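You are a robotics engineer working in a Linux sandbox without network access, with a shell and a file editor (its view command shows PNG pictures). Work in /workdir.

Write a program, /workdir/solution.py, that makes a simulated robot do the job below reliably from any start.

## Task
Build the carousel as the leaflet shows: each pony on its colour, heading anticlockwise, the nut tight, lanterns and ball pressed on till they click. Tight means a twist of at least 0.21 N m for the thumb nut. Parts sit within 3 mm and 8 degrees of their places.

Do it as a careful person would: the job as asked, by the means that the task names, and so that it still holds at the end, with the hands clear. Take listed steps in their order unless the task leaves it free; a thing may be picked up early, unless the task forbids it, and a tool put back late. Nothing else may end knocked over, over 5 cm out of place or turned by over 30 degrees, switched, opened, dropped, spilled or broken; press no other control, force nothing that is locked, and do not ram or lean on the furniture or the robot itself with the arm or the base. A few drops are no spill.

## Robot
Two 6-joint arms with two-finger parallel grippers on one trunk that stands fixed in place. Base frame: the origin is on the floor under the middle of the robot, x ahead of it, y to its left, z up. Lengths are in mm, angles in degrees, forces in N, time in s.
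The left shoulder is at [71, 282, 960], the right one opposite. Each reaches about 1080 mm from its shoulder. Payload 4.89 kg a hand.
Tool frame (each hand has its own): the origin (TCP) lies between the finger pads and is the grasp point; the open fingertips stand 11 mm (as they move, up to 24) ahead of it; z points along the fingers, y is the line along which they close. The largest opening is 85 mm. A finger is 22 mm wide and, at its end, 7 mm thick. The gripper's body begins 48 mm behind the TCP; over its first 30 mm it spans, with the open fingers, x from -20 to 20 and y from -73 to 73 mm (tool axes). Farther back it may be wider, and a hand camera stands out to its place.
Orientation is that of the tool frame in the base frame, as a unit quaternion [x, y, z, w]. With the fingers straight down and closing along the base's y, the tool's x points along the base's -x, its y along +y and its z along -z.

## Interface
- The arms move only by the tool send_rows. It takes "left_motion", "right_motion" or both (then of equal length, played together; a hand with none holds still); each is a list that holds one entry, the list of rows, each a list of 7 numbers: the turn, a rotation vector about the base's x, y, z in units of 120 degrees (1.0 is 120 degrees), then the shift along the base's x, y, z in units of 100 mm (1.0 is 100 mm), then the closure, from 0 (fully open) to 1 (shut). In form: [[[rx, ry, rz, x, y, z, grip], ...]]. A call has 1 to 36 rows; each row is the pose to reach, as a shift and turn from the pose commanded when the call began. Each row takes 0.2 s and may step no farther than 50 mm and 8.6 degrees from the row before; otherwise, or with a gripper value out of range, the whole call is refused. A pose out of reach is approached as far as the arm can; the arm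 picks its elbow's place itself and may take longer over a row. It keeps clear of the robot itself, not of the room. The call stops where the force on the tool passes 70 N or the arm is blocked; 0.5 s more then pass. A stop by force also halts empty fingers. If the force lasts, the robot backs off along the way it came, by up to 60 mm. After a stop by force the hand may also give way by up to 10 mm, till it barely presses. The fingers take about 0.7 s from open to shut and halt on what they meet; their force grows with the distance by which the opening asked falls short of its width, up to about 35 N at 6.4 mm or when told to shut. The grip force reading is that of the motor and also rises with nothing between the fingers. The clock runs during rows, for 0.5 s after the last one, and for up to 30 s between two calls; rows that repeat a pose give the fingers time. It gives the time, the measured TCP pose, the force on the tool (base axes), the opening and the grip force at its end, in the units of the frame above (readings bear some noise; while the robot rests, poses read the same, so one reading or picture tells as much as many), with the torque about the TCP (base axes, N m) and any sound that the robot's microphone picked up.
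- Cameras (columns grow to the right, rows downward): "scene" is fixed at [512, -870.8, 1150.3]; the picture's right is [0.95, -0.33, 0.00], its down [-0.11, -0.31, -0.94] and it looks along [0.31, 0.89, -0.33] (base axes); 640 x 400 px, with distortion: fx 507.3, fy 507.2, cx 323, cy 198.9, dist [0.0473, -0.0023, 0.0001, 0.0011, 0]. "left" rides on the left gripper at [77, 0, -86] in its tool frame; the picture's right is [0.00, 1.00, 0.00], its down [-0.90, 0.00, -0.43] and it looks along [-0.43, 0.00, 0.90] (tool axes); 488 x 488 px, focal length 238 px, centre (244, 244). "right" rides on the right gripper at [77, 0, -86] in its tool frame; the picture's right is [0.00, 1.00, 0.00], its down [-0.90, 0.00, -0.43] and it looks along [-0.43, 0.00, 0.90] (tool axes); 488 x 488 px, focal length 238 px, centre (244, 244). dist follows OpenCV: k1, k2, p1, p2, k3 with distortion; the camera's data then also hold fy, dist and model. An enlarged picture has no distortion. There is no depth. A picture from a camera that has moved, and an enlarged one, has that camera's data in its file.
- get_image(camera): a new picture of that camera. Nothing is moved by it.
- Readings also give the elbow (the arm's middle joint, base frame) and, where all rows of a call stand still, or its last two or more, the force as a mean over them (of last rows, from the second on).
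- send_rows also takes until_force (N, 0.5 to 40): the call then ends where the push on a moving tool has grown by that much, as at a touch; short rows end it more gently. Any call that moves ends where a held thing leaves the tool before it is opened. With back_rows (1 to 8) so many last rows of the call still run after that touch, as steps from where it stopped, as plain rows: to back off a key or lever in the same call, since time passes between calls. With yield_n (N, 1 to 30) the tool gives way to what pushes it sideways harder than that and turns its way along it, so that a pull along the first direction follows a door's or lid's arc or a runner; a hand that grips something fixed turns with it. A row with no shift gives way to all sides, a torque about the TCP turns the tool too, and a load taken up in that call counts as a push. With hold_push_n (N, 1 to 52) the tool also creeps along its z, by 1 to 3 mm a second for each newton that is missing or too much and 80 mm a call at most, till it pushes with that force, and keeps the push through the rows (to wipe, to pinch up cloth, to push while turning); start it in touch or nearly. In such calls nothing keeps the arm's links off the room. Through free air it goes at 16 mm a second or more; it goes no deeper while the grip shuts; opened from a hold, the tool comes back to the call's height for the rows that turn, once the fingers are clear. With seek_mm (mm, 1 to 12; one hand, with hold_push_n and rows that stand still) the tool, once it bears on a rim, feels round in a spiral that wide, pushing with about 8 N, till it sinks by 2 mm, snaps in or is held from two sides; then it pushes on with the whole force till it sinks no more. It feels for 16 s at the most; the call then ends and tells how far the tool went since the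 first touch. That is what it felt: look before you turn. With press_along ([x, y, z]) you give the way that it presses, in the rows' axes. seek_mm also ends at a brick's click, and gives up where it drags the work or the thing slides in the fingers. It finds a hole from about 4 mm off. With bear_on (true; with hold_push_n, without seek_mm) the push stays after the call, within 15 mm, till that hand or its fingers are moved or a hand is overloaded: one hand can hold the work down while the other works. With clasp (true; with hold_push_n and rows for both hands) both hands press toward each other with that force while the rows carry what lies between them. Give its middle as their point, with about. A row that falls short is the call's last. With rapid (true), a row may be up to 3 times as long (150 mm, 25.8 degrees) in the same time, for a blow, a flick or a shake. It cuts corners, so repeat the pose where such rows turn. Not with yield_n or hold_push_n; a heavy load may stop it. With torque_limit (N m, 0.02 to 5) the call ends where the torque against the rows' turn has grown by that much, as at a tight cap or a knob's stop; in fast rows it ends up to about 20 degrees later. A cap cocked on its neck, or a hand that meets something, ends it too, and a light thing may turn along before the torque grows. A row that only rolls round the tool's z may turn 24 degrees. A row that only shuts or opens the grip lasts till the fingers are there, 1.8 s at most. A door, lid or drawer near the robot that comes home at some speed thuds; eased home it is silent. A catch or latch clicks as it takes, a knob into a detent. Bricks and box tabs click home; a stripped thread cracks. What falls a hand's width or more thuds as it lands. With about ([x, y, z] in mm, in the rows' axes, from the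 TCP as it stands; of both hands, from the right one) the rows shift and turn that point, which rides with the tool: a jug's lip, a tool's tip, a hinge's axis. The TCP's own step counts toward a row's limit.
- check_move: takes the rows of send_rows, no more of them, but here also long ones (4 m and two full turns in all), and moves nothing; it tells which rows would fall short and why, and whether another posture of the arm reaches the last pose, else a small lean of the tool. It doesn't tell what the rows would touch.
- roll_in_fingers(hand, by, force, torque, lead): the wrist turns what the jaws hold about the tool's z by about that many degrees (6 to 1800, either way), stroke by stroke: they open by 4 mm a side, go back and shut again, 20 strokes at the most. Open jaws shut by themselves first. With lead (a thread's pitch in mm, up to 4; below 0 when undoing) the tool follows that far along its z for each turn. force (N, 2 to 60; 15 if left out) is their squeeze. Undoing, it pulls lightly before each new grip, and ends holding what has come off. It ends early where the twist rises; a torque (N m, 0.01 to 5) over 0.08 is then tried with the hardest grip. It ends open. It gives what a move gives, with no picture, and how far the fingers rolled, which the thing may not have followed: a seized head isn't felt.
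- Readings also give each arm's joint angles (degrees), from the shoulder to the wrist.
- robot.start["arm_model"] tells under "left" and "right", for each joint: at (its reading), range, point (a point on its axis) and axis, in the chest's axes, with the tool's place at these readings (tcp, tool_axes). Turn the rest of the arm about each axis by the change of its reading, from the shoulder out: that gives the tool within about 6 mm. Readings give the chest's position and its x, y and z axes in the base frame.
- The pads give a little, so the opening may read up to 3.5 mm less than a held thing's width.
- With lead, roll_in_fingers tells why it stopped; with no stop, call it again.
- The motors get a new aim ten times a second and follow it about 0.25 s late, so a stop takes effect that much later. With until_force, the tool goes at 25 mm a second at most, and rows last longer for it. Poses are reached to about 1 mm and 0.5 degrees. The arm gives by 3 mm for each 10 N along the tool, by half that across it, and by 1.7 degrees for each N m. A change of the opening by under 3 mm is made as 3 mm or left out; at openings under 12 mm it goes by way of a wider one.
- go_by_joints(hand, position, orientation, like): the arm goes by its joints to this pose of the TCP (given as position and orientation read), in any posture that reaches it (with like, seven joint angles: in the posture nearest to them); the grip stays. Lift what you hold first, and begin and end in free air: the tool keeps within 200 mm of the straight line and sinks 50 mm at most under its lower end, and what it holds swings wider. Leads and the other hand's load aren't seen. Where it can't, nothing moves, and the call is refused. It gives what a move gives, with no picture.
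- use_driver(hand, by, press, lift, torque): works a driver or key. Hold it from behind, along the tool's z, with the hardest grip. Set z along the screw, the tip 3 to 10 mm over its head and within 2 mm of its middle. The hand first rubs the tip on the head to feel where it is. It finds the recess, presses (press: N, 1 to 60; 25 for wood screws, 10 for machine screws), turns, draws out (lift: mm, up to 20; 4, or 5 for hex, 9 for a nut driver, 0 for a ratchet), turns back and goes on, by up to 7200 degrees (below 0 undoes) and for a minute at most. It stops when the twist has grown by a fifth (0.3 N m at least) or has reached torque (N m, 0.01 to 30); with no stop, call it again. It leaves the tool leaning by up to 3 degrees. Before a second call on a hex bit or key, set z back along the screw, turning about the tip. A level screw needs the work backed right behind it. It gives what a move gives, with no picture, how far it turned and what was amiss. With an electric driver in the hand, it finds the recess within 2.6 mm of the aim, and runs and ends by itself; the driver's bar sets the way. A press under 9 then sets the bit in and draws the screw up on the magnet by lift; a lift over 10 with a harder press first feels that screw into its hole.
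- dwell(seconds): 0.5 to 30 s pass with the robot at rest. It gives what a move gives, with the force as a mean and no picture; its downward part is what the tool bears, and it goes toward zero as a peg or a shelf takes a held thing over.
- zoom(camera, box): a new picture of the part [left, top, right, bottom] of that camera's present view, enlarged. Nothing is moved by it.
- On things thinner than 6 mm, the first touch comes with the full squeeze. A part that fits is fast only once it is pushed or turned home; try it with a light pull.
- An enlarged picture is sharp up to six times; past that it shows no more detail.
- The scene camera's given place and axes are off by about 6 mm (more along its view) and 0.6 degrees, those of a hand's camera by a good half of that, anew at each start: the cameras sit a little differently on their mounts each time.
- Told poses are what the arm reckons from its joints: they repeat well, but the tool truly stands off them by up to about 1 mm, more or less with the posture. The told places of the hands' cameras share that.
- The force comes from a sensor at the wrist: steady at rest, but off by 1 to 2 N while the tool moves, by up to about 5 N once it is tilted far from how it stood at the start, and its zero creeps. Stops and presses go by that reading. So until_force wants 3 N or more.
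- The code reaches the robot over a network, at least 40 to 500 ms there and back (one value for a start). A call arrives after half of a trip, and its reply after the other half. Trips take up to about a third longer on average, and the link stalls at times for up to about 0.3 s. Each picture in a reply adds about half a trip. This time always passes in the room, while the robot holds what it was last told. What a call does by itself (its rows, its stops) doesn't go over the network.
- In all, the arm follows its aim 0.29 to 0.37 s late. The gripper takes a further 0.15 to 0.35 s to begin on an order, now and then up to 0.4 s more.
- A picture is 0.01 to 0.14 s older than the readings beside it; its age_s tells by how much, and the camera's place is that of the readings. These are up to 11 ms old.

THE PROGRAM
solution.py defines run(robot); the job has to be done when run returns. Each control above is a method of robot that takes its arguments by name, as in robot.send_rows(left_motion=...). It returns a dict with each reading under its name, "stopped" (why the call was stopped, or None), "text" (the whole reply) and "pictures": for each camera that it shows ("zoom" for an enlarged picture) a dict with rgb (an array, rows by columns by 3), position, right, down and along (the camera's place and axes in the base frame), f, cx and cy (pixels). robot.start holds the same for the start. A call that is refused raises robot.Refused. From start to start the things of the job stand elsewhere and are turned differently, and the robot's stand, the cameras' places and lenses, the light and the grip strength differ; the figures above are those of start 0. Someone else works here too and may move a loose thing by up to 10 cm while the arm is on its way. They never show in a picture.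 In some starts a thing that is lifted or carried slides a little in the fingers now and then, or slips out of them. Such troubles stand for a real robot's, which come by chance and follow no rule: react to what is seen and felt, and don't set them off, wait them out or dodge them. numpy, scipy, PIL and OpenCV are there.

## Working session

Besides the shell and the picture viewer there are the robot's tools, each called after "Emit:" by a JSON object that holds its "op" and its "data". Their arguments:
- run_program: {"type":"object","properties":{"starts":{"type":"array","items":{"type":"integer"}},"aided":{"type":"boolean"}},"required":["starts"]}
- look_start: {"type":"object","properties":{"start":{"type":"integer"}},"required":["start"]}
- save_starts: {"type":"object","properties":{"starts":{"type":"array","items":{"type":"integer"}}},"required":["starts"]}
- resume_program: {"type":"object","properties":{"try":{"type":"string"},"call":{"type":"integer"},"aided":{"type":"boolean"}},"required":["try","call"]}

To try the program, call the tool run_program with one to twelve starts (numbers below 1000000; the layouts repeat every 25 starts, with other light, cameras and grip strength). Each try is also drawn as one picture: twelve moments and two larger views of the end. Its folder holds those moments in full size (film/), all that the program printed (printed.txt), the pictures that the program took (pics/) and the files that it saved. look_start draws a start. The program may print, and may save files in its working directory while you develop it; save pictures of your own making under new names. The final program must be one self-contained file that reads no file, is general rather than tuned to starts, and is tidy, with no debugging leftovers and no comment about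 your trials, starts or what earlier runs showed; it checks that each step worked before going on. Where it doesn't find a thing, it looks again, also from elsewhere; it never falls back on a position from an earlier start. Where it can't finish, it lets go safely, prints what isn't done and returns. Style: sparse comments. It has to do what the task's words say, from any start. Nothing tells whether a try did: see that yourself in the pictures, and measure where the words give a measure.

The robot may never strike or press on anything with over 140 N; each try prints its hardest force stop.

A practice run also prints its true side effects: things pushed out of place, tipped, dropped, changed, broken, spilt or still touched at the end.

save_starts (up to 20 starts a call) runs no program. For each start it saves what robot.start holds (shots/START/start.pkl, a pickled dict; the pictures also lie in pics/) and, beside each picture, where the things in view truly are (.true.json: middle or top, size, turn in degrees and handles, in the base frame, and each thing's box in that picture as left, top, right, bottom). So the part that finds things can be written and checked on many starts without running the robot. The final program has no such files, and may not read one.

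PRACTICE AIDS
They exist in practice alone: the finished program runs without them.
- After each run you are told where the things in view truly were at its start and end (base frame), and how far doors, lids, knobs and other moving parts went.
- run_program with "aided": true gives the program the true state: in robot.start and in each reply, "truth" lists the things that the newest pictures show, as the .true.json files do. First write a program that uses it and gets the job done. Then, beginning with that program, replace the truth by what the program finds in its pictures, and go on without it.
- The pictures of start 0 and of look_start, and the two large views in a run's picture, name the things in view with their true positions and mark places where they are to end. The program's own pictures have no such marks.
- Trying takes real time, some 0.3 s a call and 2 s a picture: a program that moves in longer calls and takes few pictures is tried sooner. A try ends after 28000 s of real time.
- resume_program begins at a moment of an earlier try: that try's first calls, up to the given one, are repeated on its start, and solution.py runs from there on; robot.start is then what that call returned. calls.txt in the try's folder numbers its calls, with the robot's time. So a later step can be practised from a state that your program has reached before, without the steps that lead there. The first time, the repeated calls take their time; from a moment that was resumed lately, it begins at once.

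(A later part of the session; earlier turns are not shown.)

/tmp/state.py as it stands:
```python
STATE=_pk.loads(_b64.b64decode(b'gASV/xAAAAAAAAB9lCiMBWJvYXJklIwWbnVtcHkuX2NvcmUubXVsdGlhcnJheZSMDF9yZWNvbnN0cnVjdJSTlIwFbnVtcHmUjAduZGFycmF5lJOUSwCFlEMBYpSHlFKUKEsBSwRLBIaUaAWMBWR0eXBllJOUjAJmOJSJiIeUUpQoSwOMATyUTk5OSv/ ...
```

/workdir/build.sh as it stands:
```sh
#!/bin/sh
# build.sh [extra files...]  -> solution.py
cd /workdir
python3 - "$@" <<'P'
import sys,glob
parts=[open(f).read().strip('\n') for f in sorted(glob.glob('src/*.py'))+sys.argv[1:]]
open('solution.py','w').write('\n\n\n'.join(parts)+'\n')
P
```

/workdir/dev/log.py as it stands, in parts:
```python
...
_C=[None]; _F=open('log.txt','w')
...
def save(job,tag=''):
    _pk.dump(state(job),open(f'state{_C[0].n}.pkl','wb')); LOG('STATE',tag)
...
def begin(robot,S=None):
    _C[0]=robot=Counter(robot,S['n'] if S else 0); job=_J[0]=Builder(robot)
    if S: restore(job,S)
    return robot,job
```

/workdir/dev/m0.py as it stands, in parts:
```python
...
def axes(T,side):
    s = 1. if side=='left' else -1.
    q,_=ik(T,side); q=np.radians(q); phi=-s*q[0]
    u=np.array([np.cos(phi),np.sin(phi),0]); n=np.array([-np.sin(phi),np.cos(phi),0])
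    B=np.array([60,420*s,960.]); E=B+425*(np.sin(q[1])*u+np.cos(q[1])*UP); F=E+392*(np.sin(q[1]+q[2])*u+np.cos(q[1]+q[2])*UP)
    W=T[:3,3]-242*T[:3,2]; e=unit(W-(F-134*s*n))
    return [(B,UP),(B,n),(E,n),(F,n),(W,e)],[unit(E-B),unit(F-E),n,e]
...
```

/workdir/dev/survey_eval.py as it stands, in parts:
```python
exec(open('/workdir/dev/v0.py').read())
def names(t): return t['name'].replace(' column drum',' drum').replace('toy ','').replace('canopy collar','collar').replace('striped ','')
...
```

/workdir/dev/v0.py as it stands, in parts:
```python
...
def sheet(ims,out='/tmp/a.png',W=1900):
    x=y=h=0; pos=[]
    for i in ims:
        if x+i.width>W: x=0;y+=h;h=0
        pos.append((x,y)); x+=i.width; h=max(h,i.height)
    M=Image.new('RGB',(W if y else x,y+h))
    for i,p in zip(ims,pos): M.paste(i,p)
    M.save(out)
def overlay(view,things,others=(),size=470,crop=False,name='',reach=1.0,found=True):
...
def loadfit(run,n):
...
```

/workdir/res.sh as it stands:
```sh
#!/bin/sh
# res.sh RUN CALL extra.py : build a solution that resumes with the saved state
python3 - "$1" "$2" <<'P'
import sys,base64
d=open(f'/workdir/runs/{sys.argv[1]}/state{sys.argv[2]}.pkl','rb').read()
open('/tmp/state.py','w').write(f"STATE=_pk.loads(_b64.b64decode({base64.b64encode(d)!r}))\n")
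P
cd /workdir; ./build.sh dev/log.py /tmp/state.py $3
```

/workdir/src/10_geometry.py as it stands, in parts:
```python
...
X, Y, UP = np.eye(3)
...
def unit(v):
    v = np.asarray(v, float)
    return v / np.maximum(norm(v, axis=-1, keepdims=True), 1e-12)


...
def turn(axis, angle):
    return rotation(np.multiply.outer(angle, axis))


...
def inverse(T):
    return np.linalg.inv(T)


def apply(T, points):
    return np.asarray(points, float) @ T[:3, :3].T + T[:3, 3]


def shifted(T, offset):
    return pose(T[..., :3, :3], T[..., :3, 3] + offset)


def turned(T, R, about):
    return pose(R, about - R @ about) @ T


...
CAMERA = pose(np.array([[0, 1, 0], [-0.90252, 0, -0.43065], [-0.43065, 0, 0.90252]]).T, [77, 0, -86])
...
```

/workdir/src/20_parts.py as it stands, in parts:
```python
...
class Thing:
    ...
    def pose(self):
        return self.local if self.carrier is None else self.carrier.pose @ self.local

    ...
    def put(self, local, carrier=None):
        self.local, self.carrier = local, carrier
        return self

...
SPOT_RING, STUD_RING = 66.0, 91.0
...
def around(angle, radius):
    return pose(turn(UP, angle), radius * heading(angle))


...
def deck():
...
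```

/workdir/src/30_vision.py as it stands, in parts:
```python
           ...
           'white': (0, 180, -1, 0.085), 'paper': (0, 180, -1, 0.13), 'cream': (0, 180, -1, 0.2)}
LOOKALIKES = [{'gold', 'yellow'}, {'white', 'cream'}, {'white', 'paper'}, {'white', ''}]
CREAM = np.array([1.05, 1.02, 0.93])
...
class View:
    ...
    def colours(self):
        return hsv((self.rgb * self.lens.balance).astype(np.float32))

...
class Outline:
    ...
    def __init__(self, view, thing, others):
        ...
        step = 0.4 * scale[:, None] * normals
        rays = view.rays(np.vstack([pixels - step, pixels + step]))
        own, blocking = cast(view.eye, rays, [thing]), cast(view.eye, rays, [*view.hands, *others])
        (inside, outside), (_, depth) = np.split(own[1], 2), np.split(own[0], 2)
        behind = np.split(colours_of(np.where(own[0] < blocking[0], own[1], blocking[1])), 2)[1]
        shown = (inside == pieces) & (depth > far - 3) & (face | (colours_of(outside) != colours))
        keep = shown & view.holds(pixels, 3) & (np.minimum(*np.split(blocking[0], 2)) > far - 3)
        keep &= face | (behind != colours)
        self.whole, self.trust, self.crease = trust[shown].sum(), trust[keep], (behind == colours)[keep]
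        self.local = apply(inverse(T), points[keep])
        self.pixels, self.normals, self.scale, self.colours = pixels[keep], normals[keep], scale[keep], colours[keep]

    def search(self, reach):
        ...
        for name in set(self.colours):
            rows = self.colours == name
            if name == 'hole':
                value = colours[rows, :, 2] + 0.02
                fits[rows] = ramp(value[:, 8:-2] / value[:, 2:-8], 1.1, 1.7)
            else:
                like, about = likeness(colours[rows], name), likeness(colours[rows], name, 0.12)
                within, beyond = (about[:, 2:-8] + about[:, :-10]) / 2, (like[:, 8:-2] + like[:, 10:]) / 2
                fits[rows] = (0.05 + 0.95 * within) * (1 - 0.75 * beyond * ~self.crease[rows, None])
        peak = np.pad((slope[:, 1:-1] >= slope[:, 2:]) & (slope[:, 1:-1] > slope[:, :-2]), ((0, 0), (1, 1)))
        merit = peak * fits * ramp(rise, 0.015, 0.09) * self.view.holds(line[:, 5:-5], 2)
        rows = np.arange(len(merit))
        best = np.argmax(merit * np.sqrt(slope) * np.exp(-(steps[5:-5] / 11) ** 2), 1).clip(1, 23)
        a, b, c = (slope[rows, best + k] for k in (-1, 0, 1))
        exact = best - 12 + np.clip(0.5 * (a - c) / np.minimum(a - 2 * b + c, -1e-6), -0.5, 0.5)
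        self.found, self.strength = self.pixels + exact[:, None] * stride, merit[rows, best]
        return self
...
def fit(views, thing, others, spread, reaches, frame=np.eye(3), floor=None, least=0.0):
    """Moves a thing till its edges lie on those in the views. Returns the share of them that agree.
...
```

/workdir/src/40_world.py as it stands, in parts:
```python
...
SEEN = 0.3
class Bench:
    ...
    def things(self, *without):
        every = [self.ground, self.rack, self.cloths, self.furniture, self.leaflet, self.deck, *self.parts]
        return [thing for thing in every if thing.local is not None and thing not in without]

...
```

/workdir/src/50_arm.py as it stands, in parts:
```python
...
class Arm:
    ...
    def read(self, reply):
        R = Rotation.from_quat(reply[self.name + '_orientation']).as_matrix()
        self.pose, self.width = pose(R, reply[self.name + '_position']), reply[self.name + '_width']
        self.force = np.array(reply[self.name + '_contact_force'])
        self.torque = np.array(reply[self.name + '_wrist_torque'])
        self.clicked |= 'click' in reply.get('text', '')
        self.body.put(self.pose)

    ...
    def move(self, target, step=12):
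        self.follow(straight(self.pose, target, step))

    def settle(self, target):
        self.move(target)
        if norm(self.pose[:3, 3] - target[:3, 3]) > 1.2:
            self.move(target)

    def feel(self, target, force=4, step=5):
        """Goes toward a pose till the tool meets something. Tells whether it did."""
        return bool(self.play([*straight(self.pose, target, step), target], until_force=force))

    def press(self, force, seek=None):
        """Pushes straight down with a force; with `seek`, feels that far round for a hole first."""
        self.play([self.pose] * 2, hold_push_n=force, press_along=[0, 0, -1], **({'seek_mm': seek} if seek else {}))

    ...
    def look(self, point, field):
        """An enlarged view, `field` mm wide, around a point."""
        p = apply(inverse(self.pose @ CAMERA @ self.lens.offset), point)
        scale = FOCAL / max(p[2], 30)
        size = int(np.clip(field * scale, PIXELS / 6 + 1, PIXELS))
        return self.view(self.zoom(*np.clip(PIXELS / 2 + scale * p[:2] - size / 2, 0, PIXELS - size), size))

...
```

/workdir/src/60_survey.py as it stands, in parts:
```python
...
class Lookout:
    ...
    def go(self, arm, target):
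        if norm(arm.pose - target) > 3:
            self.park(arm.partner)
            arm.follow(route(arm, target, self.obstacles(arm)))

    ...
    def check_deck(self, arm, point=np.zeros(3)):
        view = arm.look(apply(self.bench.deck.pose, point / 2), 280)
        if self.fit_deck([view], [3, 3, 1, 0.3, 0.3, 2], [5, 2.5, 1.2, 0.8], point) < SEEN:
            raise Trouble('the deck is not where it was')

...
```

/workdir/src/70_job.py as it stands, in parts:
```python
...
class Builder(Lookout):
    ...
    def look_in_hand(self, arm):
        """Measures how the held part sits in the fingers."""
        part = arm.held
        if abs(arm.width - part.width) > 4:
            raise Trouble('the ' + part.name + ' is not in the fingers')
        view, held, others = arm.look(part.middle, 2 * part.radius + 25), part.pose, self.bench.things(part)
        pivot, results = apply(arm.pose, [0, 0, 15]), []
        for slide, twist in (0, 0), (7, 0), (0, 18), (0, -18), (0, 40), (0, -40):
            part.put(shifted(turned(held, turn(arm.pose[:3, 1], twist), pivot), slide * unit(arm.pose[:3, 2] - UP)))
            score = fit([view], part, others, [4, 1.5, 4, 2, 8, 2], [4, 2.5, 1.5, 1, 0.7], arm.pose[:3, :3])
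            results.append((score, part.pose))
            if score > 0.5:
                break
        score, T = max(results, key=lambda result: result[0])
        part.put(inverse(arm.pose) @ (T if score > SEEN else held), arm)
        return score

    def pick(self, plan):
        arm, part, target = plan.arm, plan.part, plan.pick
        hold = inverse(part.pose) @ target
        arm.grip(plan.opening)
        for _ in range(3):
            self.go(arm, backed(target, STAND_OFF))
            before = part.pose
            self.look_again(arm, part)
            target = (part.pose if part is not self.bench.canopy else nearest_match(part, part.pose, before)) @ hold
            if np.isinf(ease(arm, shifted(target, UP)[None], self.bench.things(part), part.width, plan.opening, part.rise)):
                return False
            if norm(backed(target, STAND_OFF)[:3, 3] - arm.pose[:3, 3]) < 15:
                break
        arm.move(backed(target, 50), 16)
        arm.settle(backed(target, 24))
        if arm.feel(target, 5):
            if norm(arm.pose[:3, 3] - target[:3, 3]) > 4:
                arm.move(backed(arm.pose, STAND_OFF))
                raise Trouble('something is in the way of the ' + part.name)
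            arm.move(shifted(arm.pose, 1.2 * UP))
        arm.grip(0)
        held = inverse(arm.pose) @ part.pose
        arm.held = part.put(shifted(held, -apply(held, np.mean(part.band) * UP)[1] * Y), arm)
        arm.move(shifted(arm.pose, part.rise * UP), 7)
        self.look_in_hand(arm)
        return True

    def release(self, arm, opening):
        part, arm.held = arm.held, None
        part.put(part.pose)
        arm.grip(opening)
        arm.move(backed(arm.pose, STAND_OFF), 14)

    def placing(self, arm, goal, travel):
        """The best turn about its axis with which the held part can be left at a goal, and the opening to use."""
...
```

View /tmp/a.png

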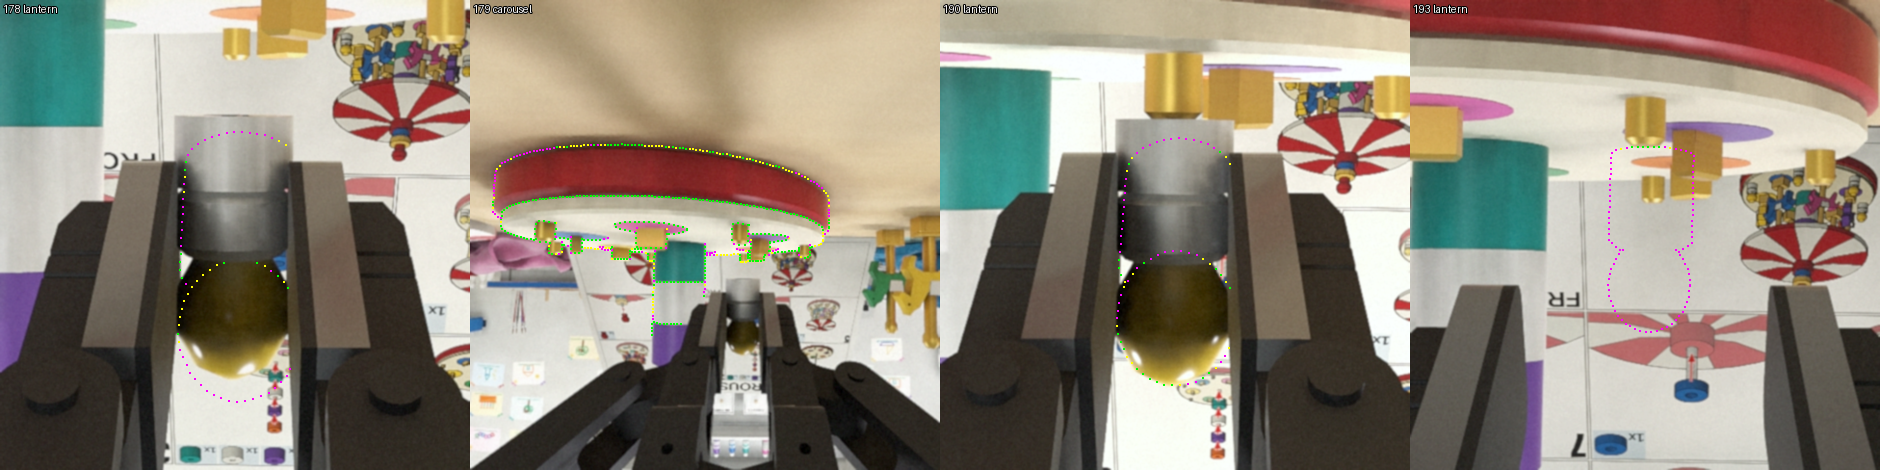

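```bash
cd /workdir; export OMP_NUM_THREADS=1; python - <<'E'
p='/workdir/src/30_vision.py'; s=open(p).read()
s=s.replace("self.whole, self.trust, self.crease = trust[shown].sum(), trust[keep], (behind == colours)[keep]",
"self.whole, self.trust = trust[shown].sum(), trust[keep]\n        self.faint = np.array([a == b or {a, b} in LOOKALIKES for a, b in zip(colours[keep], behind[keep])], bool)")
s=s.replace("~self.crease[rows, None]","~self.faint[rows, None]")
s=s.replace("LOOKALIKES = [{'gold', 'yellow'}, {'white', 'cream'}, {'white', 'paper'}, {'white', ''}]","LOOKALIKES = [{'gold', 'yellow'}, {'white', 'cream'}, {'white', 'paper'}, {'white', ''}]")
open(p,'w').write(s)
E
cat > /tmp/t.py <<'E'
exec(open('/workdir/dev/v0.py').read())
ims=[]
v,th,others,T0,b=loadfit('016_start1',176); G=inverse(v.hands[0].pose)@th.pose
for n in (176,178,190):
    v,th,others,T0,b=loadfit('016_start1',n); H=v.hands[0].pose; th.put(H@G)
    s=fit([v],th,others,[4,1.5,4,2,8,2],[4,2.5,1.5,1,.7],H[:3,:3]); G2=inverse(H)@th.pose
    print(n,s,apply(G2,th.centre),G2[:3,3],G2[:3,2]*57.3); ims.append(overlay(v,[th],others,size=600))
    print(v.colours[[150,200,240,290,330,370],244])
sheet(ims)
E
rm -f /tmp/a.png; python /tmp/t.py
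```

```text
176 0.5299388507265413 [-3.23  0.15 22.9 ] [11.62  0.21 31.21] [-50.01  -0.22 -27.97]
[[ 70.09   0.01   0.78]
 [ 84.97   0.05   0.28]
 [117.9    0.02   0.3 ]
 [ 44.74   0.67   0.2 ]
 [ 43.72   0.9    0.19]
 [ 41.14   0.77   0.54]]
178 0.5256733781581518 [-4.22  0.01 23.98] [10.27  0.15 32.9 ] [-48.8   -0.46 -30.03]
[[48.06  0.07  0.65]
 [68.29  0.08  0.37]
 [42.62  0.09  0.41]
 [43.75  0.66  0.2 ]
 [42.45  0.89  0.18]
 [44.12  0.74  0.4 ]]
190 0.48117165351456587 [-5.75  0.02 23.11] [ 8.52  0.23 32.37] [-48.05  -0.7  -31.2 ]
[[46.95  0.07  0.65]
 [61.51  0.06  0.57]
 [47.7   0.08  0.41]
 [42.94  0.64  0.23]
 [43.54  0.85  0.19]
 [43.1   0.71  0.36]]
```

View /tmp/a.png

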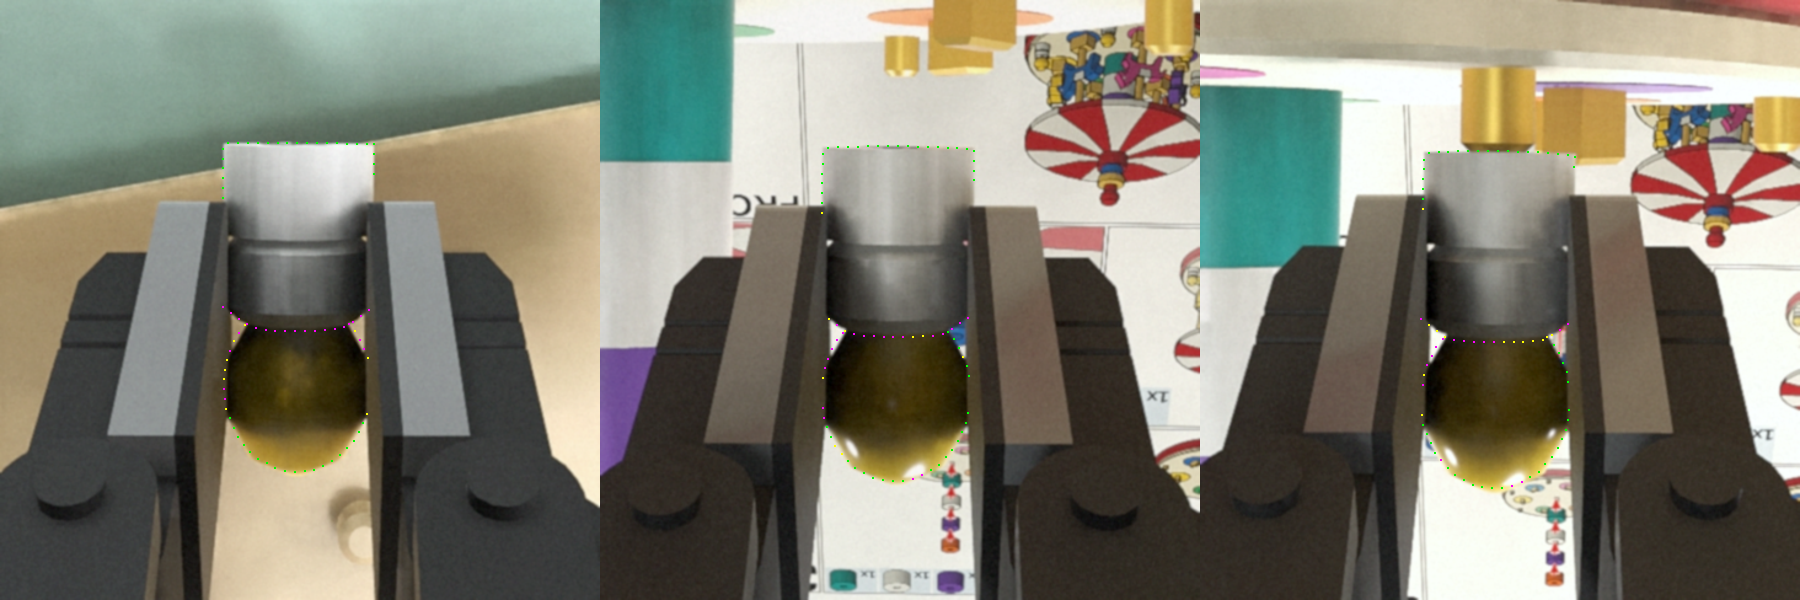

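```bash
cd /workdir; python - <<'E'
p='/workdir/src/70_job.py'; s=open(p).read()
a=s.index("        pivot, results = apply(arm.pose"); b=s.index("    def pick(self, plan):")
s=s[:a]+'''        axes, pivot = arm.pose[:3, :3], apply(arm.pose, [0, 0, 15])
        best = fit([view], part, others, [0.8, 1, 0.8, 1, 2.5, 1], [3, 1.5, 1, 0.7], axes), part.pose
        for slide, twist in (0, 0), (7, 0), (0, 18), (0, -18), (0, 40), (0, -40):
            if best[0] < 0.45:
                part.put(shifted(turned(held, turn(axes[:, 1], twist), pivot), slide * unit(axes[:, 2] - UP)))
                score = fit([view], part, others, [4, 1.5, 4, 2, 8, 2], [4, 2.5, 1.5, 1, 0.7], axes)
                best = max(best, (score - 0.05, part.pose), key=lambda result: result[0])
        part.put(inverse(arm.pose) @ (best[1] if best[0] > SEEN else held), arm)

'''+s[b:]
open(p,'w').write(s)
E
cat > dev/e2.py <<'E'
def run(robot):
    robot,job=begin(robot,STATE); b=job.bench; arm=job.arms[0]; part=arm.held
    for a in job.arms: a.lens.offset=a.lens.offset@pose(p=[0,0,2.4])
    part.put(shifted(part.local,2.4*CAMERA[:3,2]),arm)
    b.drums[3].put(pose(p=168*UP),b.deck)
    job.look_in_hand(arm)
    goal,opening=job.placing(arm,b.deck.pose@around(150,STUD_RING),9); place=inverse(b.deck.pose)@goal
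    above=lambda h: shifted(b.deck.pose@place,h*UP)@inverse(part.local)
    job.go(arm,above(25)); job.look_in_hand(arm); job.check_deck(arm,place[:3,3]); save(job,'hover')
    def say(t): print(t,_C[0].n,_C[0].t,(part.pose-b.deck.pose@place)[:3,3],arm.force,arm.torque*10,arm.width,arm.clicked)
    arm.settle(above(13)); say('above'); arm.feel(above(-2),4,1.5); say('touch')
    arm.press(8,5); say('seek')
    for n in (12,16,20,25,30,35):
        arm.press(n); say(n)
        if arm.clicked: break
    job.look_in_hand(arm); say('looked'); print(part.pose[:3,2])
    arm.move(shifted(arm.pose,0.25*arm.force[2]*UP),2); say('unload')
    job.release(arm,opening)
    v=arm.look(part.middle,90); print(fit([v],part,b.things(part),[3,3,3,4,4,1],[3,1.5,1,.7])); say('end'); print(part.pose[:3,2])
E
./res.sh 014_start1 175 dev/e2.py
```

```text
(no output)
```

Emit:
{"op": "resume_program", "data": {"try": "014_start1", "call": 175}}

```text
start 1: the program ran to its end; ended at 348 s after 19 calls; force stops 0; side effects: none; picture: runs/017_start1/film.png
truly, at the start (base frame, mm): carousel deck middle [810.0, 40.0, 861.0], turned -90.0 degrees; pink pony middle [830.0, 330.0, 803.0], turned -90.0 degrees; blue pony middle [895.0, 425.0, 803.0], turned -90.0 degrees; yellow pony middle [830.0, 235.0, 803.0], turned -90.0 degrees; green pony middle [895.0, 235.0, 803.0], turned -90.0 degrees; orange pony middle [830.0, 425.0, 803.0], turned -90.0 degrees; purple pony middle [895.0, 330.0, 803.0], turned -90.0 degrees; teal column drum middle [954.0, -6.0, 760.0], turned -180.0 degrees; white column drum middle [601.0, -95.0, 754.0], turned 18.0 degrees; purple column drum middle [660.0, 25.0, 765.0], turned -73.0 degrees; orange column drum middle [660.0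, -72.0, 765.0], turned 93.0 degrees; striped canopy middle [853.0, -261.0, 774.0], turned 88.0 degrees; canopy collar middle [666.0, -329.0, 756.0], turned -83.0 degrees; toy lantern middle [770.0, 394.0, 759.0], turned -59.0 degrees; toy lantern middle [750.0, 209.0, 759.0], turned -74.0 degrees; toy lantern middle [701.0, 368.0, 759.0], turned 41.0 degrees
truly, at the end (base frame, mm): carousel deck middle [810.0, 40.0, 861.0], turned -90.0 degrees; pink pony middle [830.0, 330.0, 803.0], turned -90.0 degrees; blue pony middle [895.0, 425.0, 803.0], turned -90.0 degrees; yellow pony middle [830.0, 235.0, 803.0], turned -90.0 degrees; green pony middle [895.0, 235.0, 803.0], turned -90.0 degrees; orange pony middle [830.0, 425.0, 803.0], turned -90.0 degrees; purple pony middle [895.0, 330.0, 803.0], turned -90.0 degrees; teal column drum middle [811.0, 40.0, 791.0], turned -171.0 degrees; white column drum middle [810.0, 40.0, 819.0], turned 37.0 degrees; purple column drum middle [810.0, 40.0, 847.0], turned -59.0 degrees; orange column drum middle [809.0, 39.0, 959.0], turned 109.0 degrees; striped canopy middle [853.0, -261.0, 774.0], turned 88.0 degrees; toy lantern middle [770.0, 394.0, 759.0], turned -57.0 degrees; toy lantern middle [750.0, 209.0, 759.0], turned -74.0 degrees; toy lantern middle [701.0, 368.0, 759.0], turned 43.0 degrees; toy lantern middle [871.0, 511.0, 748.0], turned -119.0 degrees
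above 181 328.1 [ 0.1 -0.5 12.5] [-1.3  0.5 -0.6] [-0.7 -1.6  0.4] 15.1 False
touch 182 329.8 [ 0.6 -0.3  9.5] [-1.5  0.7  0.3] [-0.9 -1.7  0. ] 15.1 False
seek 183 334.0 [ 2.9 -1.   0.4] [-1.7  0.5 -0.4] [-0.7 -3.9 -0.2] 15.1 False
12 184 335.1 [ 2.9 -1.1  0.3] [-2.6  1.  15.3] [-0.4 -3.8  0.6] 15.1 False
16 185 336.2 [ 3.  -1.   0.3] [-2.2  1.4 17.6] [-0.6 -3.9  0.3] 15.1 False
20 186 337.2 [ 3.  -1.1  0.4] [-2.3  1.3 19.1] [-0.9 -4.2  0.6] 15.1 False
25 187 338.3 [ 3.2 -0.8  0.4] [-2.4  1.2 23.4] [-1.3 -5.3  0.6] 15.1 False
30 188 339.4 [ 3.4 -0.8  0.3] [-2.5  1.6 29.8] [-1.7 -6.7  0.5] 15.1 False
35 189 340.5 [ 3.8 -0.9  0. ] [-2.7  1.6 33.6] [-1.5 -7.6  0.8] 15.1 False
looked 190 340.5 [ 3.5 -1.1  0.8] [-2.7  1.6 33.6] [-1.5 -7.6  0.8] 15.1 False
[-0.1  0.   1. ]
unload 191 342.9 [ 3.5 -1.   0.8] [-2.5  1.5 17.6] [-1.7 -7.2  0.2] 15.1 False
0.7324804577547022
end 194 347.6 [ 5.7 -1.8 -0.1] [-1.2  0.9 -0.5] [-0.9 -1.4 -0.4] 30.1 False
[-0.1  0.   1. ]
```

```bash
cd /workdir; cut -c1-250 runs/017_start1/log.txt | grep -v "hold_push_n': [123].*press"
```

```text
[176 320]  fit look_in_hand lantern 0.53 [-0.1 -0.1  0.3] [0.1 0.3 0. ]
[178 326]   l play 21  at [709.1  93.6 829.4] err [-0.4  0.3  0.6] f [-1.7  0.6 -0.4] w 15.1 
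[179 326]  fit look_in_hand lantern 0.45 [-0.2  0.2  0.8] [ 0.1 -0.3 -0. ]
[180 326]  fit fit_deck carousel 0.61 [ 1.3 -1.1  0. ] [0.4 0.1 0.2]
[180 326] STATE hover
[181 328]   l play 4  at [711.1  91.3 815.7] err [ 0.1 -0.4 -0.5] f [-1.3  0.5 -0.6] w 15.1 
[182 330]   l play 11 {'until_force': 4} at [711.5  91.5 812.6] err [ 0.5 -0.2 11.4] f [-1.5  0.7  0.3] w 15.1 stopped in row 5 (left hand): the force on the tool changed by as much as was asked; the c
[183 334]    !! the left tool went since the first touch: [2.0, -0.4, -9.4] / heard: snap
[183 334]   l play 2 {'hold_push_n': 8, 'press_along': [0, 0, -1], 'seek_mm': 5} at [713.1  90.8 802.9] err [ 1.6 -0.7 -9.7] f [-1.7  0.5 -0.4] w 15.1 stopped in row 2 (left hand): it sank and bears again, or is held from two sides; the comm
[190 340]  fit look_in_hand lantern 0.35 [-0.3 -0.2  0.7] [ 0.1 -0.   0. ]
[190 340]  fit look_in_hand lantern 0.36 [-0.5 -0.1  1.3] [ 1.3  4.2 -0.1]
[190 340]  fit look_in_hand lantern 0.36 [-3.2  0.6 -2.3] [ 0.3  1.  -0.1]
[190 340]  fit look_in_hand lantern 0.37 [ 3.9 -1.3  2.9] [ -3.2 -10.7   0.1]
[190 340]  fit look_in_hand lantern 0.39 [-3.5  0.7 -3.3] [2.  5.3 0.1]
[190 340]  fit look_in_hand lantern 0.13 [1.3 0.  0.8] [ 0.6  0.5 -0.3]
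[190 340]  fit look_in_hand lantern 0.17 [-1.6  1.6 -4.2] [ 1.1  5.8 -0.3]
[191 343]   l play 7  at [713.4  91.2 802. ] err [ 0.3  0.  -8.1] f [-2.5  1.5 17.6] w 15.1 
[192 345]   l play 4  at [713.3  91.1 802. ] err [-0.1 -0.1  0. ] f [-1.4  0.7 -0.4] w 30.1 
[193 348]   l play 8  at [645.2 109.9 830.3] err [ 0.6  0.1 -8.2] f [-1.2  0.9 -0.5] w 30.1 
[194 348]  fit run lantern 0.73 [ 2.2 -0.8 -0.8] [ 0.2 -0.8 -0. ]
```

```bash
cd /workdir && ls && wc -l src/*.py
```

```text
build.sh
dev
pics
res.sh
runs
shots
solution.py
src
start0
tab.py
tab2.py
  187 src/10_geometry.py
  200 src/20_parts.py
  300 src/30_vision.py
  134 src/40_world.py
   89 src/50_arm.py
  220 src/55_planner.py
  153 src/60_survey.py
  161 src/70_job.py
 1444 total
```

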